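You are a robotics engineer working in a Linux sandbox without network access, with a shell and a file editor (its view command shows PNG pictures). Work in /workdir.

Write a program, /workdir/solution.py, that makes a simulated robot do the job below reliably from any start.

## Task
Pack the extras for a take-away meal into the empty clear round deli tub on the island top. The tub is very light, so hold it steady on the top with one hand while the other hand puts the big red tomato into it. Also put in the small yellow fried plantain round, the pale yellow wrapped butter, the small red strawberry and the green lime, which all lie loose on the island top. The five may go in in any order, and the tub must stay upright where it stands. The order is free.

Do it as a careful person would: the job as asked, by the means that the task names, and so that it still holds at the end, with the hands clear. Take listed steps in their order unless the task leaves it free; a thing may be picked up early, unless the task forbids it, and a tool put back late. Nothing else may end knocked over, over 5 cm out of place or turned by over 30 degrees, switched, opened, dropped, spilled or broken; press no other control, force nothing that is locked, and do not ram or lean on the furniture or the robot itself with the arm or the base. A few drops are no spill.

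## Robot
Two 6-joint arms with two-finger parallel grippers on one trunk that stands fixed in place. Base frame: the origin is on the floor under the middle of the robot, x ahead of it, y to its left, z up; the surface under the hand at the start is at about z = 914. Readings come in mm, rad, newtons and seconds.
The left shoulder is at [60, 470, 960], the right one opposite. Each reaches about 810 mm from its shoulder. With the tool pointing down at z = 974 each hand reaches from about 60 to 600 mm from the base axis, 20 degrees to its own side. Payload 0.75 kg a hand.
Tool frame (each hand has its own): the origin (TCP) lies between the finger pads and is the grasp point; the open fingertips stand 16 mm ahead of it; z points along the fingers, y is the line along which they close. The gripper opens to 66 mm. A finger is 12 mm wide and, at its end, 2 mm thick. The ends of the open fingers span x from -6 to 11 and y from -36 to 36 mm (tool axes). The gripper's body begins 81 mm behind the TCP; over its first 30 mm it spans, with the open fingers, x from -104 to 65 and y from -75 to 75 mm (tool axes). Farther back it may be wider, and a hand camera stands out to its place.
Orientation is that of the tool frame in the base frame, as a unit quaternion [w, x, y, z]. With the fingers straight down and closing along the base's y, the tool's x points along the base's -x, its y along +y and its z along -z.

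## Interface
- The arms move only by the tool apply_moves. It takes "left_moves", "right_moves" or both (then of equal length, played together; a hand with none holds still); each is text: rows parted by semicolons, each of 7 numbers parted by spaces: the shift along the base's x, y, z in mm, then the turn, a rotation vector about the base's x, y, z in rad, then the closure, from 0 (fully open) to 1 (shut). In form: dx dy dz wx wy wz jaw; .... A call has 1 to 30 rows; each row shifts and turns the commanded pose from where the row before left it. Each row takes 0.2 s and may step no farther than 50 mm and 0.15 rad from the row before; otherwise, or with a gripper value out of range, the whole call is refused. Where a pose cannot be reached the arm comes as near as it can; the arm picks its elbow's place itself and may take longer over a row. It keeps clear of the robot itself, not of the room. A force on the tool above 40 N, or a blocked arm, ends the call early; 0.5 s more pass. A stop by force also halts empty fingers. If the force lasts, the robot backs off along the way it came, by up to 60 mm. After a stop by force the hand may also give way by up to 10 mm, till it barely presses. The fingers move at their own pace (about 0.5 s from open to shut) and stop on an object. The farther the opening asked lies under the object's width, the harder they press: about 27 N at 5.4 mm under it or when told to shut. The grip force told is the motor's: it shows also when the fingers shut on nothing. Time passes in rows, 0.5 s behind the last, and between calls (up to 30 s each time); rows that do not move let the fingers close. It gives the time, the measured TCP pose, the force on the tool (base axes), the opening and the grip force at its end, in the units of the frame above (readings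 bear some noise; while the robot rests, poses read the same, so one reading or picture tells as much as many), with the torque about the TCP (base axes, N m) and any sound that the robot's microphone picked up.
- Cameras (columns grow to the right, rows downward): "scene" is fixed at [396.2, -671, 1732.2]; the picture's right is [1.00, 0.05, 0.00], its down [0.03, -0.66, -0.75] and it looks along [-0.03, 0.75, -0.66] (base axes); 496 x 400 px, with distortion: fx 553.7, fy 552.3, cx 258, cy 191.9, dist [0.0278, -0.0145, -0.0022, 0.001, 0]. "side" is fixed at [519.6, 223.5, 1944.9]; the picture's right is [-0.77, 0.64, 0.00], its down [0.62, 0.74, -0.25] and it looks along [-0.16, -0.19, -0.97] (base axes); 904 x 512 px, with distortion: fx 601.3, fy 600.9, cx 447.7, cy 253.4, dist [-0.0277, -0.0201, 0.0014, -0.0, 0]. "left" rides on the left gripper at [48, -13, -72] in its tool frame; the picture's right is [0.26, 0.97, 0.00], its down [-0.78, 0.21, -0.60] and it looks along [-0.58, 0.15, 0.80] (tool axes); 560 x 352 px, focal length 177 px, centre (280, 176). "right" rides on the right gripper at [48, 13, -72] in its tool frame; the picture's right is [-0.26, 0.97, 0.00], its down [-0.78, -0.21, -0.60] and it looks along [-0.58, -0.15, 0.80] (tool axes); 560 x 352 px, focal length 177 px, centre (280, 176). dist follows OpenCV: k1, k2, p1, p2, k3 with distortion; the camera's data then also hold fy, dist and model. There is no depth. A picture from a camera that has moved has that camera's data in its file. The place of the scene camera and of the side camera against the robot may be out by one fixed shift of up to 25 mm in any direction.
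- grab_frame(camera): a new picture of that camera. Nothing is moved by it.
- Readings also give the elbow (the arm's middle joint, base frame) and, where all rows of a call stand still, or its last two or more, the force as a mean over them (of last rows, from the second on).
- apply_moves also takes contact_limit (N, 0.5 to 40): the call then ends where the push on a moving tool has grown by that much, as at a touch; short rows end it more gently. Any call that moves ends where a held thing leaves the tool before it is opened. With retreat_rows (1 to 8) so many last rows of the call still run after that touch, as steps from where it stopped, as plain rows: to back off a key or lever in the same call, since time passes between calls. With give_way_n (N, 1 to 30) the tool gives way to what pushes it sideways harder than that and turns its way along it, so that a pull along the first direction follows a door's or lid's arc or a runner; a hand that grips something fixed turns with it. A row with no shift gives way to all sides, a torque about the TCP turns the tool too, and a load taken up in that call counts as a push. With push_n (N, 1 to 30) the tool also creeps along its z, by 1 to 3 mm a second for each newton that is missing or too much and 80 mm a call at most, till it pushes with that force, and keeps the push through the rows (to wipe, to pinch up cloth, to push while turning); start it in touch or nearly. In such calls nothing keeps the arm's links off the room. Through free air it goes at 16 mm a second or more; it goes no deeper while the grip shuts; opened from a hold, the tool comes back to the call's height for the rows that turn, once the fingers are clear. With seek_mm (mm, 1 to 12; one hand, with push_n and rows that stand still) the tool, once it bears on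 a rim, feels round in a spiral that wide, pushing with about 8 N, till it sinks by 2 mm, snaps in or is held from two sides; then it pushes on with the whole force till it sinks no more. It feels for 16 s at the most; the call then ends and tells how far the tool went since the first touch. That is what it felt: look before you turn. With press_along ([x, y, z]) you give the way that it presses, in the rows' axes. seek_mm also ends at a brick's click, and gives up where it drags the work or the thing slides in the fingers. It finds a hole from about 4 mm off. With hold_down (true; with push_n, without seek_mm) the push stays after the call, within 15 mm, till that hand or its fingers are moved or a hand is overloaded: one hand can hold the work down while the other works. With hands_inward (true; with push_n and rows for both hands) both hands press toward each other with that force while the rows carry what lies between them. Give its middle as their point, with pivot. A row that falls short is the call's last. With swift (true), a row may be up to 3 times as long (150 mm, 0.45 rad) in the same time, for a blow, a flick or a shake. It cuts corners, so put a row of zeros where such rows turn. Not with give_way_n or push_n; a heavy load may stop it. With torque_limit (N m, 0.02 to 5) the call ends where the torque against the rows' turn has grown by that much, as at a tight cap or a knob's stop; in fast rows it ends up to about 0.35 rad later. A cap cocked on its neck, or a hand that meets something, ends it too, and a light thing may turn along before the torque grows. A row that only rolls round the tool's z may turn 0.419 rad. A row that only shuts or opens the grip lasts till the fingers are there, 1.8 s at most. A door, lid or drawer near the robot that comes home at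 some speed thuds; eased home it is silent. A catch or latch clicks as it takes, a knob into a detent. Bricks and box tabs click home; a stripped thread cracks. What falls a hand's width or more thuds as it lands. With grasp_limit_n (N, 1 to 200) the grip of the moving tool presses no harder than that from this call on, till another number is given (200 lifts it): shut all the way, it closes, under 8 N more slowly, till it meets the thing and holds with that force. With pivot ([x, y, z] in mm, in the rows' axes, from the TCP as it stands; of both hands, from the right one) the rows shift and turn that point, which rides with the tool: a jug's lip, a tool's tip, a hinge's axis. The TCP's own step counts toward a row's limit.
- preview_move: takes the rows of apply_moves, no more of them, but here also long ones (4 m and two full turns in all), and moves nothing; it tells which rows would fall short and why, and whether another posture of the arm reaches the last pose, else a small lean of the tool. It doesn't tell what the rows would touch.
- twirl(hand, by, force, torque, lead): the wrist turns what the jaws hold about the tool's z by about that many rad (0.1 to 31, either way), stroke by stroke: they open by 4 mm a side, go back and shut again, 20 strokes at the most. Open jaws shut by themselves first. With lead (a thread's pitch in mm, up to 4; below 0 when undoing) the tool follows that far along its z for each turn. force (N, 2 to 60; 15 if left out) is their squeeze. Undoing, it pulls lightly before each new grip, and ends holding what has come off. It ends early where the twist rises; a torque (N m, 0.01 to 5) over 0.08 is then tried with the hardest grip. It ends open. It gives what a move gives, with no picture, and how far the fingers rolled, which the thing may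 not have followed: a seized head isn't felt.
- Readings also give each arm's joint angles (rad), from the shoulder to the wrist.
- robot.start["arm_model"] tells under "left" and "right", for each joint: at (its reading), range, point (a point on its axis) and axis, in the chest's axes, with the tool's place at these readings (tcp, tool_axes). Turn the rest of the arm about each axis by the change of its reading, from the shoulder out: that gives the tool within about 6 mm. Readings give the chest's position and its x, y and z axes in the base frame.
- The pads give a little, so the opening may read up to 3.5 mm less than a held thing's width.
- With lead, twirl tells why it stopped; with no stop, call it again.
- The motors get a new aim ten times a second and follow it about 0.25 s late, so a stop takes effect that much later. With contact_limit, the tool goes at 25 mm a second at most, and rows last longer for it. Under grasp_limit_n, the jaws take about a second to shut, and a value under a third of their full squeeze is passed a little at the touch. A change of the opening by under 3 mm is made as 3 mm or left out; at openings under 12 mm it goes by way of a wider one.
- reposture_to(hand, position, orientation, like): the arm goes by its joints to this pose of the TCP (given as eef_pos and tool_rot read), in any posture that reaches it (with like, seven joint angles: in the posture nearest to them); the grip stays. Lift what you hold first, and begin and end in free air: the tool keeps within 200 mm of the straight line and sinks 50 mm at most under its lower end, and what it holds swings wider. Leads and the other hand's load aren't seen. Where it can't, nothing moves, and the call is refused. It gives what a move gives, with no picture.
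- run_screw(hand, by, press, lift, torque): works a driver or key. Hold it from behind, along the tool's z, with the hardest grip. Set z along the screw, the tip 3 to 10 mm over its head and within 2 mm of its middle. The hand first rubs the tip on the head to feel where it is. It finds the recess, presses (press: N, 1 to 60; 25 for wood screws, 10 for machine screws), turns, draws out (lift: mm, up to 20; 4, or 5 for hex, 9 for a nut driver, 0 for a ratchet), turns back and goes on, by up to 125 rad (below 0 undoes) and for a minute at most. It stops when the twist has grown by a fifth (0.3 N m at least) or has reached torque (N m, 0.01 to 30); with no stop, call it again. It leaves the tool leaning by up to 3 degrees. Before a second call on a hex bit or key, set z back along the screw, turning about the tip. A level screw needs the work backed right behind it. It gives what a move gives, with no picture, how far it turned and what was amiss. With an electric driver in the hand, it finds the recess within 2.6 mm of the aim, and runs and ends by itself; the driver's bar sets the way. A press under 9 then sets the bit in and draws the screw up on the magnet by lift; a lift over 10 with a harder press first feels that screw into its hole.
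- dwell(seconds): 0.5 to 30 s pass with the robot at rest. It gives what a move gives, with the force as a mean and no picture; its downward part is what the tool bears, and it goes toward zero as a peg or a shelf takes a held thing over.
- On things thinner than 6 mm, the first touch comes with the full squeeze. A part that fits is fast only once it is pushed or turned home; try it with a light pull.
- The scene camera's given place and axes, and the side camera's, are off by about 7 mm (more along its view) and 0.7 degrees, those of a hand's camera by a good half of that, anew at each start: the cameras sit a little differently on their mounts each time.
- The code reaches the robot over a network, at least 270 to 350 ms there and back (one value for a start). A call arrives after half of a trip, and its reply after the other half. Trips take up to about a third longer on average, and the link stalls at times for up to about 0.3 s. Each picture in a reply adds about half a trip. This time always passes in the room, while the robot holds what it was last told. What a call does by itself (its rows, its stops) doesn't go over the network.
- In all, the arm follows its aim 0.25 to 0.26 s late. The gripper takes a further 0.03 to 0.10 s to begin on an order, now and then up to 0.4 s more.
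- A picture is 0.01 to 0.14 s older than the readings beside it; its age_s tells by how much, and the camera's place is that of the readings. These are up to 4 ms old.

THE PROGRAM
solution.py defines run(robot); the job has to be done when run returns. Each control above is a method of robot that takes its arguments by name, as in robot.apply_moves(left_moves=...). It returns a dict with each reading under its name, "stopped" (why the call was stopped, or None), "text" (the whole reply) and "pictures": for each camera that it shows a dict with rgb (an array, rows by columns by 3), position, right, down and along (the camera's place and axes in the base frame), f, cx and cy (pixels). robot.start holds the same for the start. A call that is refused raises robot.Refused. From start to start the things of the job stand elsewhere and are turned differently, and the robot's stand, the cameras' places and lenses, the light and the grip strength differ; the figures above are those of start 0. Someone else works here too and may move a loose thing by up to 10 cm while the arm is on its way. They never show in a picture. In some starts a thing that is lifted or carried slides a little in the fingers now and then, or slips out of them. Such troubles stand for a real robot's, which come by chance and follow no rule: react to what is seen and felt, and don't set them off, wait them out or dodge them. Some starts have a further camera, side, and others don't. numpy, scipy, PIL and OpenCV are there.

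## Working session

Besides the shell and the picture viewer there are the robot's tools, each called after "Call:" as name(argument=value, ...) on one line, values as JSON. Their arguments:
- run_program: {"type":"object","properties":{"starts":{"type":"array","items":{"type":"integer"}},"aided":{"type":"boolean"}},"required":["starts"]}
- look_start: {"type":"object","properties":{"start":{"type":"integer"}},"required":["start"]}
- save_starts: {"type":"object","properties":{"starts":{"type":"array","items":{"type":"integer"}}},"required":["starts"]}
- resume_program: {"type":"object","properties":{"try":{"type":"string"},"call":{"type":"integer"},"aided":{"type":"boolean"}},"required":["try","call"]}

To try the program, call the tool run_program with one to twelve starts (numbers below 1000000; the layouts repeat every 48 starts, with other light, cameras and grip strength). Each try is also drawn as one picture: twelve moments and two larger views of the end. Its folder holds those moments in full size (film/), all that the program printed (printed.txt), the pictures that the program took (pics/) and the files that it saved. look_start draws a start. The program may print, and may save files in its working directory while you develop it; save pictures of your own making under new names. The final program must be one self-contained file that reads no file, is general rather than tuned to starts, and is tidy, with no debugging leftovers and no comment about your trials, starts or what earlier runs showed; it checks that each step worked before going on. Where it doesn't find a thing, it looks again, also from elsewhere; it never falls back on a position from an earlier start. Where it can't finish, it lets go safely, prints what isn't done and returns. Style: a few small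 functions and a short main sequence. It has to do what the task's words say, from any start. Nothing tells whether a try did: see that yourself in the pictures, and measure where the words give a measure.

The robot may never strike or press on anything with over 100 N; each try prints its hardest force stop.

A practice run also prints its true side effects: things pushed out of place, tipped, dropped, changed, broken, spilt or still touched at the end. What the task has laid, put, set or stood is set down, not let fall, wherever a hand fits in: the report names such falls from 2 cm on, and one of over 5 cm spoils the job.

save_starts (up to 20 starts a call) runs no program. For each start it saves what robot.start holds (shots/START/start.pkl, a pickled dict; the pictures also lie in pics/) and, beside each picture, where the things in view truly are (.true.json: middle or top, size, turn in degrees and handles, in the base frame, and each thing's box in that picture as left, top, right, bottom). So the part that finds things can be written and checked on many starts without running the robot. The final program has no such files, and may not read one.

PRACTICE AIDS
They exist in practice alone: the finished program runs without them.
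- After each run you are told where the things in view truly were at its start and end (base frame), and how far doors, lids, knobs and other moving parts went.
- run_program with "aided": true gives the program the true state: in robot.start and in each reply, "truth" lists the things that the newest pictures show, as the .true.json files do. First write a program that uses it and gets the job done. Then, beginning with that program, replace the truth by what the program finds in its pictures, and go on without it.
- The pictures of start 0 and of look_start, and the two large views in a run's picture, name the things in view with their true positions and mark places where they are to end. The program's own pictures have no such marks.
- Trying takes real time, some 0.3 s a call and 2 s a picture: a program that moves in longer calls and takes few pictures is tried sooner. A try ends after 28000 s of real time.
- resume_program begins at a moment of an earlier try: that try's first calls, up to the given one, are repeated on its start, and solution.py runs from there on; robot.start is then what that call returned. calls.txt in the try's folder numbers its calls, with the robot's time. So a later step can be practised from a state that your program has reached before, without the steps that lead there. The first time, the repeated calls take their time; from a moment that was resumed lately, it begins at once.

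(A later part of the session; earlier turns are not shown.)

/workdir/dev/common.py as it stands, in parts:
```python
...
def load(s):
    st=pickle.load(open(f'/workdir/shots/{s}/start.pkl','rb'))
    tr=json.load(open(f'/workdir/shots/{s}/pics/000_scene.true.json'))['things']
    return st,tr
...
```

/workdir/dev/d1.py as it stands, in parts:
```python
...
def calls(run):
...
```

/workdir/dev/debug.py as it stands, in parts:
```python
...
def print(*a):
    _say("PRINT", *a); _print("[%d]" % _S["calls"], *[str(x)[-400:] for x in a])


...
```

```bash
cd /workdir/dev; cat core.py
```

```text
"""Pack a strawberry, a tomato, butter, a lime and a plantain round into a clear deli tub.

The arms' readings are too rough for the narrow tub, so the veins of the stone top serve as a map: each
picture of a hand's camera is placed on it, and that tells where the hand truly is. The foods are found by
colour and size, the tub by the rings that it draws over the veins. The five only just fit, so each is lowered
to the lowest free place by the wall. After any setback the hands are freed and the top is surveyed anew.
Lengths are in mm and angles in rad, in the base frame; a frame or pose is a 4 x 4 matrix.
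"""
import itertools

import cv2
import numpy as np
from scipy.optimize import least_squares
from scipy.spatial.transform import Rotation

TOP = 914.0                                   # height of the island top
MAP_X, MAP_Y = 150, -650                      # first cell of the map, which has 1 mm a cell and its rows along x
MAP_ROWS, MAP_COLS = 700, 1300
UP = np.array([0.0, 0.0, 1.0])
STRETCHED, REACH = 606, 578                   # shoulder to wrist with the arm straight, and as far as is used
WRIST = 200                                   # wrist to TCP
FLOOR, RIM = TOP + 5, TOP + 78                # the tub
FOOT_RADIUS, RIM_RADIUS, WALL = 44, 55, 3     # its outline and the thickness of its wall
ON_TOP = np.array([15, 15, 1, 0.1, 0.1, 3])   # doubt in the place (mm) and turn (rad) of a food
IN_TUB = np.array([12, 12, 12, 0.4, 0.4, 0.4])
TALLEST = TOP + 62                            # no loose food stands higher
TOUR = [(270, 120, 1120, 0.15), (410, 110, 1110, 0.35), (490, 200, 1100, 0.55), (290, 340, 1120, 0.15)]   # with leans
HOPELESS = 30                                 # a plan that costs more is not tried


class Setback(Exception):
    """A step did not work."""


# ---------------------------------------------------------------- geometry

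def turn(vector):
    return Rotation.from_rotvec(vector).as_matrix()


def turn_of(matrix):
    return Rotation.from_matrix(matrix).as_rotvec()


def pose(place, axes):
    result = np.zeros(np.shape(axes)[:-2] + (4, 4))
    result[..., :3, :3], result[..., :3, 3], result[..., 3, 3] = axes, place, 1
    return result


def raised(frame, height):
    return pose(frame[..., :3, 3] + np.multiply.outer(height, UP), frame[..., :3, :3])


def apart(frame, other):
    """The level distance between two frames."""
    return np.linalg.norm(frame[:2, 3] - other[:2, 3])


def step_between(frame, other):
    """The shift and the turn from one frame to the other."""
    return np.r_[other[:3, 3] - frame[:3, 3], turn_of(other[:3, :3] @ frame[:3, :3].T)]


def placed(frame, points):
    """Points given in a frame, or in each of many, in the base frame."""
    return points @ np.swapaxes(frame[..., :3, :3], -1, -2) + frame[..., None, :3, 3]


def tool_axes(angles):
    """Fingers down, yawed by the third angle and leaned toward x and y by the first two."""
    angles = np.asarray(angles, float)
    return turn(angles[..., [1, 0, 2]] * [1, -1, 0]) @ turn(angles * UP) * [-1, 1, -1]


def tool_angles(axes):
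    """The inverse of tool_axes."""
    lean = axes[:2, 2] / np.sinc(np.arccos(np.clip(-axes[2, 2], -1, 1)) / np.pi)
    side = turn([-lean[1], lean[0], 0]) @ axes[:, 1]
    return np.r_[lean, np.arctan2(-side[0], side[1])]


def yaw_of(frames):
    return np.arctan2(-frames[:, 0, 1], frames[:, 1, 1])


def circle(count):
    angles = 2 * np.pi * np.arange(count) / count
    return np.c_[np.cos(angles), np.sin(angles)]


def search(cost, low, high):
    """The values between these bounds with the least cost, and that cost."""
    random, low, high = np.random.default_rng(0), np.array(low, float), np.array(high, float)
    tries = random.uniform(low, high, (8, 300, len(low)))
    costs = np.concatenate([cost(batch) for batch in tries])
    best, least = np.vstack(tries)[costs.argsort()[:24]], np.sort(costs)[:24]
    for spread in np.geomspace(0.08, 0.004, 24):
        tries = np.clip(best + spread * (high - low) * random.normal(size=(10, *best.shape)), low, high)
        costs = np.vstack([cost(np.vstack(tries)).reshape(10, -1), least])
        best, least = np.concatenate([tries, best[None]])[costs.argmin(0), np.arange(24)], costs.min(0)
    return best[least.argmin()], least.min()


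# ---------------------------------------------------------------- pictures

def blurred(image, mask, sigma):
    """A blur that draws only on the pixels of the mask."""
    return cv2.GaussianBlur(image * mask, (0, 0), sigma) / (cv2.GaussianBlur(mask, (0, 0), sigma) + 1e-4)


def despeckled(mask, size):
    return cv2.morphologyEx(np.uint8(mask), cv2.MORPH_OPEN, np.ones((size, size)))


def warped(image, warp, shape):
    return cv2.warpPerspective(image, warp, shape[::-1], flags=cv2.INTER_LINEAR | cv2.WARP_INVERSE_MAP)


class View:
    """A picture, its camera's pose and what each pixel shows."""

    def __init__(self, picture):
        self.lens = np.array([[picture["f"], 0, picture["cx"] - 0.5],
                              [0, picture.get("fy", picture["f"]), picture["cy"] - 0.5], [0, 0, 1]])
        self.rgb = cv2.undistort(np.ascontiguousarray(picture["rgb"]), self.lens,
                                 np.array(picture.get("dist", [0] * 5), float))
        axes = turn(turn_of(np.c_[picture["right"], picture["down"], picture["along"]]))
        self.pose = pose(picture["position"], axes)
        soft = cv2.GaussianBlur(self.rgb.astype(np.float32), (0, 0), 0.9)
        level = soft.mean(2)
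        low, high = np.percentile(level[level > 0.5 * np.percentile(level, 95)], [30, 80])
        white = np.median(soft[(level >= low) & (level <= high)], 0)
        light, a, b = cv2.split(cv2.cvtColor(np.minimum(0.75 * soft / white, 1), cv2.COLOR_RGB2LAB))
        self.chroma, self.hue = np.hypot(a, b), np.degrees(np.arctan2(b, a))
        self.dark = despeckled((light < 42) & (self.chroma < 14), 5)
        coloured = despeckled((self.chroma > 13) | (b - a > 7), 3)
        self.stone = 1 - cv2.dilate(self.dark | coloured, np.ones((7, 7)))
        self.grey = np.log(self.rgb.astype(np.float32).mean(2) + 8)

    def pixels(self, points):
        seen = (points - self.pose[:3, 3]) @ self.pose[:3, :3] @ self.lens.T
        return seen[..., :2] / np.maximum(seen[..., 2:], 1e-3)

    def rays(self, pixels):
        rays = np.c_[pixels, np.ones(len(pixels))] @ np.linalg.inv(self.lens).T @ self.pose[:3, :3].T
        return rays / np.linalg.norm(rays, axis=1)[:, None]

    def ground(self, pixels, height=TOP):
        rays = self.rays(pixels)
        return self.pose[:3, 3] + rays * (height - self.pose[2, 3]) / rays[:, 2:]

    def flat(self, step=1):
        """The picture laid onto the top as map cells, and a weight for each cell."""
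        x, y = np.ogrid[MAP_X:MAP_X + MAP_ROWS:step, MAP_Y:MAP_Y + MAP_COLS:step]
        eye, axes = self.pose[:3, 3], self.pose[:3, :3]
        warp = self.lens @ axes.T @ np.c_[[0, step, 0], [step, 0, 0], [MAP_X, MAP_Y, TOP] - eye]
        grey, stone = (warped(image, warp, (x.size, y.size)) for image in (self.grey, self.stone))
        depth = (x - eye[0]) * axes[0, 2] + (y - eye[1]) * axes[1, 2] + (TOP - eye[2]) * axes[2, 2]
        grain = depth ** 2 / self.lens[0, 0] / (eye[2] - TOP)
        usable = (depth > 10) & (grain < 5) & (np.hypot(x - eye[0], y - eye[1]) < 3 * (eye[2] - TOP))
        return grey, np.float32(stone * usable / np.maximum(grain, 1.5) ** 2)


def match_patches(image, mask, reference, known, half, reach, stride):
    """Cells of the image and where their patches lie in the reference."""
    size = 2 * half + 1
    enough = (cv2.blur(mask, (size, size)) > 0.8) & (cv2.blur(known, (size, size)) > 0.5)
    padded = np.pad(reference, reach)
    pairs = []
    for i, j in np.argwhere(enough[half:-half:stride, half:-half:stride]) * stride:
        fit = cv2.matchTemplate(padded[i:i + size + 2 * reach, j:j + size + 2 * reach],
                                image[i:i + size, j:j + size], cv2.TM_CCORR_NORMED)
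        _, best, _, (u, v) = cv2.minMaxLoc(fit)
        if best > 0.55 and 0 < u < 2 * reach and 0 < v < 2 * reach:
            before, after = fit[[v - 1, v], [u, u - 1]], fit[[v + 1, v], [u, u + 1]]
            peak = np.array([v, u]) + (after - before) / (2 * (2 * best - after - before) + 1e-9)
            pairs.append([[i, j], [i, j] + peak - reach])
    return np.reshape(pairs, (-1, 2, 2)) + half


def nudged(frame, change):
    """A frame shifted and turned; the turn is given in mm at a lever of 200 mm."""
    return pose(frame[:3, 3] + change[:3], turn(change[3:] / 200) @ frame[:3, :3])


class TopMap:
    """The veins of the stone top, by which any picture of it can be placed."""

    def __init__(self):
        self.total = np.zeros((MAP_ROWS, MAP_COLS), np.float32)
        self.weight = np.zeros((MAP_ROWS, MAP_COLS), np.float32)
        self.bare = np.zeros((MAP_ROWS, MAP_COLS), np.uint8)

    def add(self, view):
        grey, weight = view.flat()
        mask = np.float32(weight > 0)
        weight = weight * cv2.blur(mask, (15, 15)) ** 4
        self.total += weight * (grey - blurred(grey, mask, 25))
        self.weight += weight
        self.known = np.float32(self.weight > 0)
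        self.grey = self.total / (self.weight + 1e-9)
        self.veins = (blurred(self.grey, self.known, 1.2) - blurred(self.grey, self.known, 6)) * self.known

    def place(self, view, doubt=90):
        """Correct the view's pose; gives its matched pixels and their places, or None."""
        guess = view.pose
        for step, half, reach, stride, slack in ((2, 12, doubt // 2, 8, 5), (1, 18, 10, 16, 1.5), (1, 16, 4, 14, 1)):
            grey, weight = view.flat(step)
            mask = np.float32(weight > 0)
            veins = (blurred(grey, mask, max(1.2 / step, 0.9)) - blurred(grey, mask, 6 / step)) * mask
            reference = cv2.resize(self.veins, None, fx=1 / step, fy=1 / step, interpolation=cv2.INTER_AREA)
            pairs = match_patches(veins, mask, reference, self.known[::step, ::step], half, reach, stride)
            pairs = step * pairs + [MAP_X, MAP_Y]
            agree = cv2.findHomography(pairs[:, 0], pairs[:, 1], cv2.RANSAC, slack)[1] if len(pairs) > 11 else None
            if agree is None or agree.sum() < (12 if step > 1 else 30):
                view.pose = guess
                return None
            seen, places = np.insert(pairs[agree.ravel() > 0], 2, TOP, axis=2).transpose(1, 0, 2)
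            pixels, before = view.pixels(seen), view.pose

            def misfit(change):
                view.pose = nudged(before, change)
                return np.r_[(view.ground(pixels) - places)[:, :2].ravel(), change / 40]

            misfit(least_squares(misfit, np.zeros(6), loss="soft_l1", f_scale=0.5).x)
        for i, j in np.int32(places[:, :2] - [MAP_X, MAP_Y]):
            self.bare[i - 15:i + 15, j - 15:j + 15] = 1
        return pixels, places


def adjust(scene, views, matches, read_places):
    """Fit the scene camera's pose so that the hand views agree with it and with the arms' readings."""
    pairs = [(pixels[::1 + len(pixels) // 120], scene.pixels(places[::1 + len(pixels) // 120]))
             for pixels, places in matches]
    cameras = [scene, *views]
    before = [camera.pose for camera in cameras]

    def misfit(changes):
        for camera, frame, change in zip(cameras, before, changes.reshape(-1, 6)):
            camera.pose = nudged(frame, change)
        return np.concatenate([(view.pixels(scene.ground(other)) - own).ravel()
                               for view, (own, other) in zip(views, pairs)]
                              + [(view.pose[:3, 3] - place) / 8 for view, place in zip(views, read_places)]
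                              + [changes[:3] / 40])

    misfit(least_squares(misfit, np.zeros(6 * len(cameras)), loss="soft_l1").x)


# ---------------------------------------------------------------- arms

class Arm:
    """One arm: its kinematics, the lag of its soft joints and where its hand truly is."""

    JOINTS = [0, 1, 3, 4, 5, 6]
    SAG = np.array([0, 48, 35, 0, -80, 0]) * 1e-6         # rad for each mm of lever
    FRICTION = np.array([3, 3, 7, 3.7, 5.5, 3.5]) * 1e-3  # rad
    LOAD_FRICTION = np.array([0, 30, 9, 0, 0, 0]) * 1e-6  # rad for each mm of lever

    def __init__(self, robot, side):
        self.robot, self.side = robot, side
        model, chest = robot.start["arm_model"][side], np.array(robot.start["chest position"])
        self.home, self.limits, self.points, self.axes = (
            np.array(model[key])[self.JOINTS] for key in ("at", "range", "point", "axis"))
        self.points = self.points + chest
        self.shoulder = self.points[1]
        self.home_pose = pose(model["tcp"] + chest, turn(turn_of(np.transpose(model["tool_axes"]))))
        self.slack = np.zeros(6)       # for each joint, the side from which its friction is taken up
        self.jaw, self.force = 0.0, 5
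        self.error = np.eye(4)         # the true pose against the one read
        self.outward = np.sign(self.shoulder[1])
        self.load = self.grip = None   # the food in the hand, and its frame in tool axes
        self.note(robot.start)
        first = View(robot.start["pictures"][side])
        self.mount = self.told_mount = np.linalg.inv(self.read) @ first.pose
        self.brightest = first.rgb.max(2)
        self.fit_mount(first)

    def note(self, reply):
        """Take over the readings of a reply."""
        axes = Rotation.from_quat(np.roll(reply[self.side + "_tool_rot"], -1)).as_matrix()
        self.read = pose(reply[self.side + "_eef_pos"], axes)
        self.joints = self.solve(self.read, np.array(reply[self.side + "_joint angles"])[self.JOINTS])
        self.width = reply[self.side + "_gripper_width"]

    def true(self, frame):
        return pose(frame[..., :3, 3] + self.error[:3, 3], frame[..., :3, :3] @ self.error[:3, :3])

    def as_read(self, frame):
        return pose(frame[..., :3, 3] - self.error[:3, 3], frame[..., :3, :3] @ self.error[:3, :3].T)

    @property
    def pose(self):
        return self.true(self.read)

    def forward(self, joints):
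        """The tool's pose at these joint angles, and its Jacobian."""
        frame, axes, points = np.eye(4), [], []
        for spin, axis, point in zip(turn(self.axes * (joints - self.home)[:, None]), self.axes, self.points):
            axes.append(frame[:3, :3] @ axis)
            points.append(frame[:3, :3] @ point + frame[:3, 3])
            frame = frame @ pose(point - spin @ point, spin)
        frame = frame @ self.home_pose
        return frame, np.vstack([np.cross(axes, frame[:3, 3] - points).T, 200 * np.transpose(axes)])

    def solve(self, target, joints, fine=False):
        """The joint angles for a pose. Fine moves leave the shoulder still and lean the tool a little instead."""
        weights = np.repeat([1, 0.15 if fine else 1], 3)
        for _ in range(40):
            frame, jacobian = self.forward(joints)
            miss = weights * np.repeat([1, 200], 3) * step_between(frame, target)
            jacobian = weights[:, None] * jacobian * [1, not fine, 1, 1, 1, 1]
            step = np.linalg.solve(jacobian.T @ jacobian + 4 * np.eye(6), jacobian.T @ miss)
            joints = np.clip(joints + step * 0.3 / max(np.abs(step).max(), 0.3), *self.limits.T)
            if np.abs(step).max() < 1e-4:
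                break
        return joints

    def lag(self, joints):
        """How far each joint sags under its command, and how far its friction lets it trail."""
        lever = self.forward(joints)[1][2]
        return self.SAG * lever, self.FRICTION + self.LOAD_FRICTION * np.abs(lever)

    def aim(self, joints):
        """The command that leaves the soft joints at these angles."""
        sag, band = self.lag(joints)
        return self.forward(joints + sag + self.slack * band)[0]

    def strain(self, frames):
        """How far poses lie beyond the arm's reach or its wrist's easy range; 0 within them."""
        frames = self.as_read(frames)
        wrist = frames[:, :3, 3] - WRIST * frames[:, :3, 2] - self.shoulder
        span = np.linalg.norm(wrist, axis=1)
        side = np.cross(UP, wrist) / np.hypot(*wrist.T[:2])[:, None]
        stoop = turn(side * np.arccos(np.minimum(span / STRETCHED, 1))[:, None])
        forearm = np.einsum("nij,nj->ni", stoop, wrist) / span[:, None]
        hinge = np.cross(forearm, frames[:, :3, 2])
        bend = np.arccos(np.clip((forearm * frames[:, :3, 2]).sum(1), -1, 1))
        twist = np.arctan2((hinge * np.cross(forearm, side)).sum(1), (hinge * side).sum(1))
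        roll = np.arctan2((hinge * frames[:, :3, 0]).sum(1), (hinge * frames[:, :3, 1]).sum(1))
        roll += 2 * np.pi * np.round((np.arctan2(wrist[:, 1], wrist[:, 0]) - yaw_of(frames) - roll) / (2 * np.pi))
        beyond = np.maximum([0.35 - bend, bend - 2.1, np.abs(twist) - 1.3, np.abs(roll) - 2.8], 0)
        return np.maximum(span - REACH, 0) + np.maximum(220 - span, 0) + 100 * beyond.sum(0)

    def within_reach(self, frame):
        """The pose, leaned away from the shoulder as far as the arm's length asks."""
        place, axes = self.as_read(frame)[:3, 3], self.as_read(frame)[:3, :3]
        span, spin = np.linalg.norm(place - self.shoulder), np.cross(axes[:, 2], place - self.shoulder)
        allowed = np.arccos(np.clip((span ** 2 + WRIST ** 2 - (REACH + 2) ** 2) / (2 * WRIST * span), -1, 1))
        excess = max(np.arccos(axes[:, 2] @ (place - self.shoulder) / span) - allowed, 0)
        return self.true(pose(place, turn(excess * spin / np.linalg.norm(spin)) @ axes))

    def path(self, end, pace):
        """Poses on the straight way from here to the end, so many mm apart."""
        ends = np.array([np.r_[frame[:3, 3], tool_angles(frame[:3, :3])] for frame in (self.pose, end)])
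        change = ends[1] - ends[0]
        steps = np.linspace(*ends, 2 + int(max(np.linalg.norm(change[:3]) / pace, np.linalg.norm(change[3:]) / 0.1)))
        return [self.within_reach(frame) for frame in pose(steps[1:, :3], tool_axes(steps[1:, 3:]))]

    def rows(self, target, pace, fine):
        """The rows that lead to a pose, with the joints' lag allowed for."""
        joints, aims = self.joints, [self.aim(self.joints)]
        for frame in self.path(target, min(pace, 16) if self.load else pace):
            before, joints = joints, self.solve(self.as_read(frame), joints, fine)
            self.slack = np.clip(self.slack + (joints - before) / 0.003, -1, 1) * [1, not fine, 1, 1, 1, 1]
            aims.append(self.aim(joints))
        return [step_between(last, aim) for last, aim in zip(aims, aims[1:])]

    def move(self, target, pace=30, fine=False):
        """Go straight to a pose, by so many mm a row. Friction alone can stop a stretched arm; it then goes on."""
        for _ in range(4):
            stopped = self.send(self.rows(target, pace, fine))
            if not stopped:
                return
            if np.linalg.norm(self.read[:3] @ [0, 0, -WRIST, 1] - self.shoulder) < 530:
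                break
        raise Setback(stopped)

    def rise(self, height, **options):
        if height > 2:
            self.move(raised(self.pose, height), **options)

    def hover(self, target, height=28):
        """Come to a place above a pose from which fine moves reach it."""
        above = self.solve(self.as_read(raised(target, height)), self.solve(self.as_read(target), self.joints), True)
        self.move(self.true(self.forward(above)[0]), 20)

    def lower(self, target, press=12):
        """Come down on a pose, or press by so many mm on what is in the way; gives the height that is left."""
        left, pressed = self.pose[2, 3] - target[2, 3], 0
        for _ in range(8):
            if pressed > press or left < 2.5 and apart(self.pose, target) < 2.5:
                break
            step = min(9, press + 2 - pressed)
            before, asked = left, (left - step) * (left > step + 2)
            self.move(raised(target, asked), 7, True)
            left = self.pose[2, 3] - target[2, 3]
            pressed = max(left - asked, 0) + pressed * (before - left < 3)
        if pressed > max(press, 8):
            self.send([np.r_[(pressed - 8) * UP, 0, 0, 0]])
        return left

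    def send(self, rows, **options):
        """Play rows; gives why they were stopped, if they were."""
        lines = []
        for row in rows:
            parts = int(max(np.linalg.norm(row[:3]) / 49, np.linalg.norm(row[3:]) / 0.145)) + 1
            lines += [" ".join(f"{value:.5f}" for value in (*row / parts, self.jaw))] * parts
        for first in range(0, len(lines), 30):
            try:
                reply = self.robot.apply_moves(**{self.side + "_moves": ";".join(lines[first:first + 30])}, **options)
            except self.robot.Refused as refusal:
                raise Setback(refusal) from None
            self.note(reply)
            if reply["stopped"]:
                self.slack = np.clip(-np.divide(*self.lag(self.joints)), -1, 1)
                if "left the tool" in reply["stopped"]:
                    food, self.load = self.load, None
                    raise Setback(f"the {food.name if food else 'tub'} slipped from the fingers")
                return reply["stopped"]

    def open_to(self, width):
        for force in (12, 14, 17):
            if width == 66 and 62.9 < self.width < 65.5:   # the jaws make no step under 3 mm, so they take a run-up
                self.jaw = 0.12
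                self.send([np.zeros(6)], grasp_limit_n=force)
        self.jaw = float(np.clip(1 - width / 66, 0, 1))
        self.send([np.zeros(6)], grasp_limit_n=self.force)

    def fit_mount(self, view):
        """Place the camera on the hand by the corners of the open fingertips."""
        self.brightest = np.maximum(self.brightest, view.rgb.max(2))
        near = np.sign(self.mount[1, 3])
        tips = np.array([[8, 33.5 * near, 16], [8, -33.5 * near, 16]])
        before, view.pose = view.pose, self.told_mount
        found = []
        for pixel, way in zip(view.pixels(tips), ([-near, -1], [0.3 * near, -1])):
            corner = np.int32(pixel) - 30
            patch = cv2.resize(self.brightest[corner[1]:corner[1] + 76, corner[0]:corner[0] + 60], None, fx=4, fy=4)
            dark = np.uint8(patch < np.mean(np.percentile(patch, [2, 85])))
            _, labels, stats, _ = cv2.connectedComponentsWithStats(dark)
            finger = np.argwhere(labels == 1 + stats[1:, 4].argmax())[:, ::-1]
            found.append(corner + (finger[finger @ way > (finger @ way).max() - 1.5].mean(0) + 0.5) / 4 - 0.5)
        rays = view.rays(np.array(found))
        across = np.eye(3) - rays[:, :, None] * rays[:, None, :]
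        place = np.linalg.lstsq(across.sum(0), np.einsum("nij,nj->i", across, tips), rcond=None)[0]
        if np.linalg.norm(place - self.told_mount[:3, 3]) < 20:
            self.mount = pose(place, self.mount[:3, :3])
        view.pose = before

    def snap(self):
        """A picture of the hand's camera."""
        view = View(self.robot.grab_frame(camera=self.side)["pictures"][self.side])
        if self.width > 65.5:
            self.fit_mount(view)
        view.pose = self.pose @ self.mount
        return view

    def trust(self, view):
        """Correct the readings by a picture that was placed on the map."""
        hand = view.pose @ np.linalg.inv(self.mount)
        self.error = pose(hand[:3, 3] - self.read[:3, 3], self.read[:3, :3].T @ hand[:3, :3])
```

```bash
cd /workdir/dev; cat find.py; cat debug.py; cat g5.py; cat g1.py; cat e7.py
```

```text
# ---------------------------------------------------------------- finding things

def on_map(frame):
    return 0 < frame[0, 3] - MAP_X < MAP_ROWS and 0 < frame[1, 3] - MAP_Y < MAP_COLS


def over_tub(frame, tub):
    return np.linalg.norm(frame[:2, 3] - tub) < RIM_RADIUS - 8 and frame[2, 3] < RIM + 50


class Food:
    """One of the five, as an ellipsoid of known size and colour."""

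    def __init__(self, name, half, hues, chroma, flat, depth, force, radius, snug):
        self.name, self.half, self.hues, self.chroma = name, np.array(half), hues, chroma
        self.flat = flat                           # its underside, from round (0) to flat (1)
        self.in_hand = np.array([1.5, 0, depth])   # where its middle is held, in tool axes
        self.force = force                         # the grip that holds it without harm, N
        self.radius = radius                       # how far from the tub's axis its middle may be let go
        self.snug = snug                           # how far lying low in the tub counts over being let go low
        self.oblong = half[1] > 1.2 * half[0]      # then it takes the least room on end, its thin side to the wall
        self.frame, self.packed, self.tries, self.lookalikes = None, False, 0, []

    def mask(self, view):
        return despeckled((view.hue > self.hues[0]) & (view.hue < self.hues[1]) & (view.chroma > self.chroma), 3)

    def offness(self, frame, view, rays):
        """How far rays pass from the middle; 1 is on the outline."""
        rays = rays @ frame[:3, :3] / self.half
        eye = (view.pose[:3, 3] - frame[:3, 3]) @ frame[:3, :3] / self.half
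        along = np.minimum(rays @ eye, 0)
        return np.sqrt(np.maximum(eye @ eye - along ** 2 / (rays ** 2).sum(-1), 0))

    def agreement(self, frame, views):
        """Near 1 where the views show its colour inside this outline and none around it."""
        total = weight = 0.0
        for view in views:
            pixels = np.argwhere(view.dark[::3, ::3] == 0) * 3
            off, own = self.offness(frame, view, view.rays(pixels[:, ::-1])), self.mask(view)[tuple(pixels.T)]
            inside, around = own[off < 0.75], own[(off > 1.25) & (off < 1.6)]
            if len(inside) > 1 and len(around) > 1:
                share = min(np.sqrt(len(inside) / 20), 1)
                total, weight = total + share * (inside.mean() - around.mean()), weight + share
        return total / (weight + 0.1 * len(views))

    def sightings(self, views, tub):
        """Frames on the top or in the tub that fit a patch of its colour, each with its agreement."""
        for view in views:
            _, _, stats, middles = cv2.connectedComponentsWithStats(self.mask(view))
            for (area, middle), height in itertools.product(zip(stats[1:, 4], middles[1:]), (0, 20, 40, 60)):
                frame = pose(view.ground(middle[None], TOP + self.half[2] + height)[0], np.eye(3))
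                sight = frame[:3, 3] - view.pose[:3, 3]
                depth = max(sight @ view.pose[:3, 2], 0)
                radius = np.sqrt(area / np.pi * depth ** 3 / np.linalg.norm(sight)) / view.lens[0, 0]
                beside = on_map(frame) and np.linalg.norm(frame[:2, 3] - tub) > FOOT_RADIUS + self.half[0] - 4
                if (0.7 < radius / self.half.mean() < 1.35 and (over_tub(frame, tub) or beside and not height)
                        and all(apart(frame, other) > 40 for other in self.lookalikes)):
                    yield frame, self.agreement(frame, views)

    def note_lookalikes(self, views, tub):
        """Remember other things of its colour and size, so as never to take one of them for it."""
        self.lookalikes = [frame for frame, agreement in self.sightings(views, tub)
                           if agreement > 0.45 and apart(frame, self.frame) > 130 and not over_tub(frame, tub)]

    def strayed(self, views, tub):
        """Whether the views show it outside the tub."""
        return any(agreement > 0.6 and not over_tub(frame, tub) for frame, agreement in self.sightings(views, tub))

    def find(self, views, tub):
        """Find it anew, or where it was last; gives whether the views show it."""
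        frame, around = self.frame, tub if self.frame is None else self.frame[:2, 3]
        found, agreement = max(self.sightings(views, tub), default=(None, 0),
                               key=lambda seen: seen[1] - np.linalg.norm(seen[0][:2, 3] - around) / 2000)
        if agreement > (0.4 if frame is None else max(self.agreement(frame, views) + 0.15, 0.4)):
            frame = found
        if frame is not None and over_tub(frame, tub):
            frame = self.fit([frame], views, IN_TUB)
        elif frame is not None:
            upright = pose([*frame[:2, 3], TOP + self.half[2]], np.eye(3))
            toppled = pose([*frame[:2, 3], TOP + self.half[0]], turn([0, np.pi / 2, 0]))
            frame = self.fit([upright, toppled] if self.tries > 1 else [upright], views, ON_TOP)
        seen = frame is not None and self.agreement(frame, views) > 0.33
        if seen or not self.packed:
            self.frame, self.packed = frame if seen else None, seen and over_tub(frame, tub)
        return seen

    def outline(self, frame, view):
        """Rays along the edge of its patch of colour, and which of them have bare stone beside them."""
        _, labels = cv2.connectedComponents(self.mask(view))
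        pixels = np.argwhere(labels)
        votes = labels[tuple(pixels[self.offness(frame, view, view.rays(pixels[:, ::-1])) < 1].T)]
        if len(votes) < 12:
            return np.zeros((0, 3)), np.zeros(0, bool)
        patch = np.uint8(labels == np.bincount(votes).argmax())
        edge = cv2.findContours(patch, cv2.RETR_EXTERNAL, cv2.CHAIN_APPROX_NONE)[0][0][::2, 0]
        hiding = (view.dark > 0) | (view.chroma > 13) & (cv2.dilate(patch, np.ones((7, 7))) == 0)
        hiding = cv2.dilate(np.uint8(hiding), np.ones((9, 9)), borderValue=1)
        return view.rays(edge), hiding[edge[:, 1], edge[:, 0]] == 0

    def fit(self, frames, views, doubt):
        """Shift and turn one of these frames, the first by preference, onto the outlines by about the doubt."""
        outlines = [(view, *self.outline(frames[0], view)) for view in views]

        def moved(change, frame):
            return pose(frame[:3, 3] + change[:3], turn(change[3:]) @ frame[:3, :3])

        def misfit(change, frame):
            parts = [change / doubt]
            for view, rays, free in outlines:
                miss = (self.offness(moved(change, frame), view, rays) - 1) * self.half.mean()
                miss = np.where(free, miss, np.maximum(miss, 0))
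                parts.append(np.arcsinh(miss / 1.5) * np.sqrt(8 / (len(miss) + 10)))
            return np.concatenate(parts)

        fits = [(least_squares(misfit, np.r_[np.zeros(5), yaw * doubt[5] / 3], x_scale=doubt, args=[frame]), frame)
                for frame in frames for yaw in (-0.8, 0.8)]
        best, frame = min(fits, key=lambda fit: fit[0].cost * (1 if fit[1] is frames[0] else 1.2))
        return moved(best.x, frame)


def menu():
    """The five in the order of packing."""
    return [Food("strawberry", (12.5, 12.5, 12.5), (10, 60), 20, flat=0.6, depth=8, force=5, radius=40, snug=0.25),
            Food("tomato", (29, 29, 25), (10, 60), 20, flat=0.15, depth=11, force=8, radius=24, snug=0.45),
            Food("butter", (24, 36, 28), (88, 113), 7, flat=0.6, depth=3, force=11, radius=29, snug=0.8),
            Food("lime", (21.5, 23.5, 20), (113, 145), 18, flat=0, depth=8, force=8, radius=31, snug=0.8),
            Food("plantain", (19.5, 19.5, 15), (60, 93), 12, flat=1, depth=9, force=7, radius=31, snug=0.8)]


def tub_evidence(view, top):
    """For each map cell, how well a tub standing there explains where the view differs from the map."""
    grey, weight = view.flat()
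    mask = np.float32((weight > 0) & (top.known > 0))
    rest = blurred(grey - top.grey, mask, 1.5)
    sure = cv2.erode(mask, np.ones((5, 5))) / (1 + (cv2.GaussianBlur(top.veins ** 2, (0, 0), 2) / 0.04 ** 2))
    slopes = np.dstack(np.gradient(rest)) * sure[..., None]
    eye = view.pose[:3, 3] - [MAP_X, MAP_Y, TOP]
    evidence = np.zeros((MAP_ROWS, MAP_COLS), np.float32)
    for radius, height in ((RIM_RADIUS, RIM - TOP), (FOOT_RADIUS, 0)):
        grow = eye[2] / (eye[2] - height)
        warp = np.array([[grow, 0, eye[1] * (1 - grow)], [0, grow, eye[0] * (1 - grow)], [0, 0, 1]])
        level = np.pad(np.clip(warped(slopes, warp, evidence.shape), -0.012, 0.012), ((60, 60), (60, 60), (0, 0)))
        for arc in circle(80).reshape(10, 8, 2):
            edge = 0
            for way in np.float32(arc):
                i, j = np.int32(np.round(60 + radius * way))
                slope = level[i:i + MAP_ROWS, j:j + MAP_COLS]
                edge = edge + slope[..., 0] * way[0] + slope[..., 1] * way[1]
            evidence += np.maximum(edge, -0.5 * edge) / 0.04
    return evidence - cv2.blur(evidence, (25, 25))


# ================================================================ development only
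import pickle as _pickle, time as _time, traceback as _tb, functools as _ft
np.set_printoptions(precision=1, suppress=True, linewidth=220)
_CALLS = []
_T, _LOG, _S = {}, [], dict(calls=0, t=0, job=None)


class _Robot:
    def __init__(s, robot):
        s._r = robot; s.start = robot.start; s.Refused = robot.Refused; s._note(robot.start)

    def _note(s, reply):
        for t in reply.get("truth") or []:
            for key in ("deli tub", "tomato", "strawberry", "butter", "lime", "plantain"):
                if key in t["name"]: _T[key] = t
        _S["t"] = reply.get("time_s", _S["t"])

    def __getattr__(s, name):
        def call(**k):
            _S["calls"] += 1
            reply = getattr(s._r, name)(**k); s._note(reply)
            _CALLS.append((name, k, {a: b for a, b in reply.items() if a not in ("pictures", "truth")}, dict(_T)))
            if name == "grab_frame" and k["camera"] != "scene" and _S["job"]:
                arm = [a for a in _S["job"].arms if a.side == k["camera"]][0]
                _S["creep"] = np.array(reply["pictures"][arm.side]["position"]) - (arm.read @ _S.setdefault("m" + arm.side, _S["m0"][arm.side]))[:3, 3]
            if reply.get("stopped"): _say("STOPPED", reply["stopped"][:150], *[(reply[s + "_eef_pos"], reply[s + "_contact_force"]) for s in ("left", "right") if s + "_moves" in k])
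            for line in reply.get("text", "").split("\n"):
                if any(w in line.lower() for w in ("short", "sound", "thud", "heard", "itself")): _say("TEXT", line[:200])
            return reply
        return call


_OUT = open("log.txt", "w")
_print = print


def _say(*a): _print("[%3d %3.0fs]" % (_S["calls"], _S["t"]), *a, flush=True, file=_OUT)


def print(*a):
    _say("PRINT", *a); _print("[%d]" % _S["calls"], *[str(x)[-400:] for x in a])


def _state(job):
    tub = np.array(_T["deli tub"]["centre"][:2]) if _T else None
    if job.tub is None: return
    out = "tub %s" % job.tub + ("" if tub is None else " err %s tilt %s" % (job.tub - tub, _T["deli tub"]["tilt"]))
    for f in job.foods:
        if f.frame is None: out += " | %s None" % f.name[:4]; continue
        out += " | %s " % f.name[:4]
        if f.packed: out += "IN%s" % np.round(f.frame[:3, 3] - [*job.tub, TOP])
        if f.name in _T:
            c = np.array(_T[f.name]["centre"])
            out += ("true%s" % (c - [*tub, TOP])) if f.packed else "e%s" % np.round(f.frame[:3, 3] - c)
        elif not f.packed: out += "%s" % np.round(f.frame[:3, 3])
    _say(out)


def _wrap(cls, name, before=None, after=None):
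    plain = getattr(cls, name)

    @_ft.wraps(plain)
    def call(*a, **k):
        if before: before(*a, **k)
        result = plain(*a, **k)
        if after: after(result, *a, **k)
        return result
    setattr(cls, name, call)


def _names(a): return [getattr(x, "side", None) or getattr(x, "name", "") for x in a]


def _keep(view, tag):
    job = _S["job"]
    _LOG.append(dict(tag=tag, call=_S["calls"], rgb=cv2.imencode(".png", view.rgb)[1], lens=view.lens, view=view, truth=dict(_T),
                     hands=[(a.pose, a.width, a.load and a.load.name, a.grip, a.mount) for a in job.arms] if job else None,
                     foods={f.name: (None if f.frame is None else f.frame.copy(), f.packed) for f in job.foods} if job else None,
                     tub=job and job.tub))


def _settle():
    for entry in _LOG:
        if "view" in entry: entry["pose"] = entry.pop("view").pose


_wrap(Job, "__init__", after=lambda r, job, robot: _S.update(job=job, m0={a.side: np.linalg.inv(a.read) @ View(robot.start["pictures"][a.side]).pose for a in job.arms}))
for _n in ("pack", "pick", "set_down", "hold_tub", "put_in", "check_packed", "free_hands", "tuck_in"):
    if hasattr(Job, _n): _wrap(Job, _n, before=lambda job, *a, n=_n, **k: (_settle(), _say("==" if n in ("pack", "free_hands") else "--", n, *_names(a))))
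for _n in ("survey", "check_packed"):
    _wrap(Job, _n, after=lambda r, job, *a: _state(job))
_wrap(Job, "scene", after=lambda v, job: _keep(v, "scene"))
_wrap(Arm, "snap", after=lambda v, arm: _keep(v, arm.side))
_wrap(Job, "survey", before=lambda job, s: _say("== survey"),
      after=lambda r, job, s: _S.setdefault("top", (np.float16(job.top.grey), np.float16(job.top.weight), job.top.bare, job.scene_pose)))
_wrap(TopMap, "place", after=lambda r, top, view, *a: None if r else _say("NOT PLACED"))
_wrap(Arm, "trust", before=lambda arm, view: _S.update(e=arm.error),
      after=lambda r, arm, view: _say("   look", arm.side, "jump", arm.error[:3, 3] - _S["e"][:3, 3], np.degrees(turn_of(_S["e"][:3, :3].T @ arm.error[:3, :3]))))
_wrap(Arm, "lower", after=lambda r, arm, target, *a: _say("   lowered", arm.side, target[:3, 3] - [*_S["job"].tub, TOP], "ang", np.degrees(tool_angles(target[:3, :3])).round(), "err", arm.pose[:3, 3] - target[:3, 3], np.degrees(turn_of(arm.pose[:3, :3] @ target[:3, :3].T)), "F %.0f" % np.linalg.norm(_CALLS[-1][2][arm.side + "_contact_force"]),
      *(["load", (arm.pose @ arm.grip)[:3, 3] - [*_S["job"].tub, TOP], "true", np.array(_T[arm.load.name]["centre"]) - [*_T["deli tub"]["centre"][:2], TOP] if _T else ""] if arm.load else [])))
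_wrap(Arm, "open_to", after=lambda r, arm, w: w < 66 and _say("   jaw", arm.side, "%.1f" % w, "->", arm.width, _CALLS[-1][2][arm.side + "_grasp_force"]))
_wrap(Job, "follow", after=lambda r, job, f, views: _say("   follow", f.name, "moved %.1f agree %.2f" % (r, f.agreement(f.frame, views)), f.frame[:3, 3] - (_T[f.name]["centre"] if _T else 0)))
_wrap(Job, "find_tub", after=lambda r, job, views, *a: _say("   tub moved %.1f" % r, job.tub - (_T["deli tub"]["centre"][:2] if _T else 0), "tilt", _T and (_T["deli tub"]["tilt"], _T["deli tub"]["yaw"], _T["deli tub"]["centre"]),
      ["%.1f/%.1f" % (e[tuple(np.int32(job.tub - [MAP_X, MAP_Y]))], e.max()) for e in _S.pop("ev")]))
_plain_evidence = tub_evidence


def tub_evidence(*a):
    e = _plain_evidence(*a); _S.setdefault("ev", []).append(e); return e


_plain_run = run


def run(robot):
    t0 = _time.time()
    try:
        _plain_run(_Robot(robot))
    except Exception:
        print(_tb.format_exc())
    _settle()
    _say("end; cpu %.0f real %.0f" % (_time.process_time(), _time.time() - t0))
    _pickle.dump((_LOG, _S.get("top")), open("log.pkl", "wb"))
    _pickle.dump((robot.start, _CALLS), open("calls.pkl", "wb"))

_wrap(Arm, "move", after=lambda r, arm, t, pace=30, fine=False: pace <= 20 and _say("     moved err", arm.pose[:3, 3] - t[:3, 3], "slack", arm.slack))
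_wrap(Food, "agreement", after=lambda r, f, frame, views: len(views) == 1 and _say("   between %.2f" % r))

_wrap(Arm, "move", after=lambda r, arm, t, pace=30, fine=False: pace == 7 and not arm.load and arm.width < 20 and _T and _say("     PRESS tip %.0f" % (placed(arm.pose, np.array([[0, 0, 16.]]))[0, 2] - TOP), "F", np.array(_CALLS[-1][2][arm.side + "_contact_force"])))
# the best release for each bearing, from the logged state
exec(open('lg.py').read()); exec(open('job.py').read())
import re
class R: pass
for run in sys.argv[2:]:
    d=sorted(glob.glob(f'/workdir/runs/{run}*'))[0]; name=sys.argv[1]
    log,_=pickle.load(open(d+'/log.pkl','rb')); L=open(d+'/log.txt').read().split('\n'); start,C=pickle.load(open(d+'/calls.pkl','rb'))
    e=[e for e in log if e['hands'] and any(h[2]==name for h in e['hands'])][-1]
    r=R(); r.start=start; job=Job(r); job.tub=e['tub']
    for f in job.foods: f.frame,f.packed=e['foods'][f.name]
    food=[f for f in job.foods if f.name==name][0]
    print(run,'tub',job.tub,{f.name[:3]:(int(np.hypot(*(f.frame[:2,3]-job.tub))),int(np.degrees(np.arctan2(*(f.frame[:2,3]-job.tub)[::-1]))),int(f.frame[2,3]-TOP)) for f in job.foods if f.packed})
    print('  true',{k[:3]:(int(np.degrees(np.arctan2(*(np.array(t['centre'][:2])-e['truth']['deli tub']['centre'][:2])[::-1]))),t['centre'][2]-914) for k,t in e['truth'].items() if k in('butter','lime','tomato')})
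    for arm,h in zip(job.arms,e['hands']):
        if h[2]: arm.load,arm.grip=food,h[3]
        low=job.lowering(arm,food); out=''
        for b in range(-180,180,30):
            u=np.array([np.cos(np.radians(b)),np.sin(np.radians(b))])*.95
            v,c=search(lambda v:low.cost(np.c_[v,np.tile(u,(len(v),1))]),low.LOW[:3],low.HIGH[:3]); t,g=low.frames(np.r_[v,u][None])
            z=(t[0]@low.grip)[2,3]-TOP; out+=' %d:%.0f/%.0f/%.0f'%(b,z-g[0],z,c)
        print('  ',arm.side,h[2],int(np.linalg.norm(job.tub-arm.shoulder[:2])),out)
# look pictures after each of the last foods, turned so that the butter is at the top, with the estimates
exec(open('lg.py').read())
import re
ims=[]
M={f.name:f for f in menu()}
COL=dict(butter=(255,0,255),lime=(0,0,255),plantain=(255,0,0),tomato=(0,255,255),strawberry=(0,0,0))
for run in sys.argv[1:]:
    d=sorted(glob.glob(f'/workdir/runs/{run}*'))[0]
    log,_=pickle.load(open(d+'/log.pkl','rb')); L=open(d+'/log.txt').read().split('\n')
    num=lambda l:int(re.match(r'\[ *(\d+)',l).group(1))
    cs=[(num(l),l.split()[-1]) for l in L if 'check_packed' in l]
    order=[]
    for n,f in cs:
        if f in('butter','lime','plantain') and f not in [o[1] for o in order]: order.append((n,f))
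    for n,f in order:
        k=[i for i,e in enumerate(log) if e['call']>n and e['tag']!='scene'][0]
        e=log[k]; nxt=log[min(k+2,len(log)-1)]; v=mk(e); tub=nxt['tub']
        # virtual camera looking straight at the tub
        eye=v.pose[:3,3]; z=np.r_[tub,RIM]-eye; dist=np.linalg.norm(z); z/=dist
        x=np.cross(z,[1,0,0]); x/=np.linalg.norm(x); y=np.cross(z,x); S=300; F=dist*S/150
        K=np.array([[F,0,S/2],[0,F,S/2],[0,0,1]]); R=np.c_[x,y,z]
        im=warped(v.rgb,v.lens@v.pose[:3,:3].T@R@np.linalg.inv(K),(S,S)).copy()
        def px(p): q=(p-eye)@R@K.T; return np.int32(q[:,:2]/q[:,2:])
        cv2.polylines(im,[px(np.c_[tub+52*circle(60),np.full(60,RIM)])],True,(0,0,0),1)
        for name,(fr,pk) in nxt['foods'].items():
            if pk and name!='strawberry':
                cv2.polylines(im,[cv2.convexHull(px(skin(M[name],fr)))],True,COL[name],1)
                T=nxt['truth']; c=np.array(T[name]['centre'])-[*T['deli tub']['centre'][:2],0]+[*tub,0]
                cv2.drawMarker(im,tuple(map(int,px(c[None])[0])),COL[name],0,8); cv2.circle(im,tuple(map(int,px(fr[None,:3,3])[0])),2,COL[name],-1)
                if name==f: cv2.putText(im,'%s z%d/%d'%(run[-3:]+f[0],fr[2,3]-TOP,c[2]-TOP),(3,14),0,0.5,(0,0,255),1)
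        ims.append(im)
montage(ims,6 if len(ims)>9 else 3)
# releases in the tub: asked - reached; end states
import pickle,sys,glob,re,numpy as np
np.set_printoptions(precision=0,suppress=True,linewidth=220)
J={}; E=[]
for run in sorted(sum([glob.glob('/workdir/runs/'+a+'*') for a in sys.argv[1:]],[]),key=lambda r:(r.split('_')[0],int(r.split('start')[1]))):
    start,C=pickle.load(open(run+'/calls.pkl','rb'))
    L=open(run+'/log.txt').read().split('\n')
    food=None
    for k,l in enumerate(L):
        if '== pack' in l: food=l.split()[-1]
        if '-- put_in' in l:
            for m in L[k+1:]:
                g=re.search(r'jaw \w+ ([\d.]+) -> ([\d.]+)',m)
                if g: J.setdefault(food,[]).append(round(float(g[1])-float(g[2]),1)); break
                if '--' in m or '==' in m: break
    T=C[-1][3]; tub=np.array([*T['deli tub']['centre'][:2],914])
    out=run.split('/')[-1].replace('start','')
    zs=[]
    for f in ('strawberry','tomato','butter','lime','plantain'):
        p=np.array(T[f]['centre'])-tub; zs.append(p[2])
        out+=' | %s r%2.0f b%4.0f z%2.0f'%(f[0],np.hypot(*p[:2]),np.degrees(np.arctan2(p[1],p[0])),p[2])+(' t%3d'%T[f]['tilt'] if f[0] in 'bp' else '')
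    E.append((max(zs),out,zs))
for f in J: print(f,sorted(J[f]))
for z,o,_ in sorted(E)[::-1][:22]: print(o)
Z=np.array([e[2] for e in E]); print(len(Z),'mean',Z.mean(0),'sd',Z.std(0)); print('max',np.sort(Z.max(1)))
```

```bash
cd /workdir/dev; ls ../runs | sed 's/_.*//' | sort | uniq -c | tail -15; cat lg.py; python3 e7.py 037 | tail -16; python3 - <<'E'
import pickle,glob
d=sorted(glob.glob('/workdir/runs/037*164'))[0]
s,C=pickle.load(open(d+'/calls.pkl','rb'))
print(C[-1][3]['butter']); print(s['truth'][0].keys())
E
```

```text
     12 022
     12 023
      4 024
      1 025
      1 026
      1 027
     12 028
     12 029
      1 030
      1 031
      4 033
     10 034
      1 035
     10 036
     12 037
exec(open('/workdir/dev/core.py').read()+open('/workdir/dev/find.py').read()+open('/workdir/dev/plan.py').read())
import pickle,time,glob,sys
np.set_printoptions(precision=1,suppress=True,linewidth=200)
def loadlog(run):
    d=sorted(glob.glob(f'/workdir/runs/{run}*'))[0]
    log,(grey,weight,bare,sp)=pickle.load(open(d+'/log.pkl','rb'))
    top=TopMap(); top.grey,top.weight,top.bare=np.float32(grey),np.float32(weight),bare; top.known=np.float32(top.weight>0)
    top.veins=(blurred(top.grey,top.known,1.2)-blurred(top.grey,top.known,6))*top.known
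    for e in log:
        if e['tag']=='first': e['pose']=sp
    return log,top
def mk(e):
    K,P=e['lens'],e['pose']
    return View(dict(rgb=cv2.imdecode(e['rgb'],1),f=K[0,0],fy=K[1,1],cx=K[0,2]+.5,cy=K[1,2]+.5,position=P[:3,3],right=P[:3,0],down=P[:3,1],along=P[:3,2]))
def montage(ims,nc,name='/tmp/m.png'):
    H=max(i.shape[0] for i in ims); W=max(i.shape[1] for i in ims)
    ims=[np.pad(i,((0,H-i.shape[0]),(0,W-i.shape[1]),(0,0))) for i in ims]
    while len(ims)%nc: ims.append(ims[0]*0)
    cv2.imwrite(name,np.vstack([np.hstack(ims[i:i+nc]) for i in range(0,len(ims),nc)])[:,:,::-1])
lime [-0.6, -0.2, -0.2, -0.1, -0.1, 0.0, 0.0, 0.0, 0.0, 0.0, 0.3, 0.5]
plantain [-0.1, -0.1, 0.0, 0.0, 0.0, 0.0, 0.0, 0.0, 0.0, 0.0, 0.1, 0.4]
037_164 | s r27 b   8 z19 | t r13 b 153 z28 | b r24 b -62 z63 t 85 | l r27 b 117 z69 | p r42 b  25 z95 t 69
037_212 | s r28 b -60 z17 | t r12 b 110 z28 | b r26 b-111 z74 t 87 | l r27 b  75 z72 | p r36 b  13 z89 t133
037_214 | s r29 b-136 z17 | t r16 b  76 z29 | b r21 b-109 z64 t116 | l r34 b  37 z84 | p r34 b 135 z87 t 59
037_180 | s r30 b -76 z17 | t r13 b 108 z29 | b r21 b -61 z71 t108 | l r32 b 156 z85 | p r34 b  60 z87 t 54
037_146 | s r33 b  -3 z19 | t r11 b 170 z28 | b r25 b -43 z66 t 81 | l r24 b-178 z73 | p r29 b  90 z82 t 76
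037_192 | s r27 b  39 z17 | t r15 b-106 z28 | b r19 b  72 z81 t 64 | l r28 b-163 z70 | p r30 b -57 z63 t 19
037_141 | s r29 b -34 z17 | t r13 b 153 z28 | b r20 b  18 z74 t 52 | l r28 b 170 z75 | p r34 b-107 z81 t 53
037_152 | s r28 b -55 z19 | t r16 b  86 z28 | b r25 b-157 z62 t150 | l r26 b -18 z63 | p r28 b  58 z79 t 57
037_260 | s r26 b -92 z15 | t r12 b  90 z28 | b r25 b -78 z78 t115 | l r28 b 170 z67 | p r28 b  67 z63 t 27
037_189 | s r28 b -26 z17 | t r11 b 112 z28 | b r21 b   8 z77 t 50 | l r26 b-149 z69 | p r27 b 124 z74 t 75
037_148 | s r29 b -27 z17 | t r13 b 129 z28 | b r23 b -72 z68 t 88 | l r30 b 102 z72 | p r31 b-165 z63 t 15
037_200 | s r30 b -64 z17 | t r13 b  63 z28 | b r24 b-152 z67 t133 | l r25 b -26 z64 | p r29 b  72 z70 t101
12 mean [17. 28. 70. 72. 78.] sd [ 1.  0.  6.  7. 11.]
max [70. 72. 77. 78. 79. 81. 81. 82. 87. 87. 89. 95.]
{'name': 'wrapped butter', 'centre': [598.0, 1.0, 977.0], 'size': [75.0, 50.0, 62.0], 'yaw': -65.0, 'tilt': 85, 'foot_top_z': [934.0, 1020.0]}
dict_keys(['name', 'centre', 'size', 'yaw', 'tilt', 'foot_top_z'])
```

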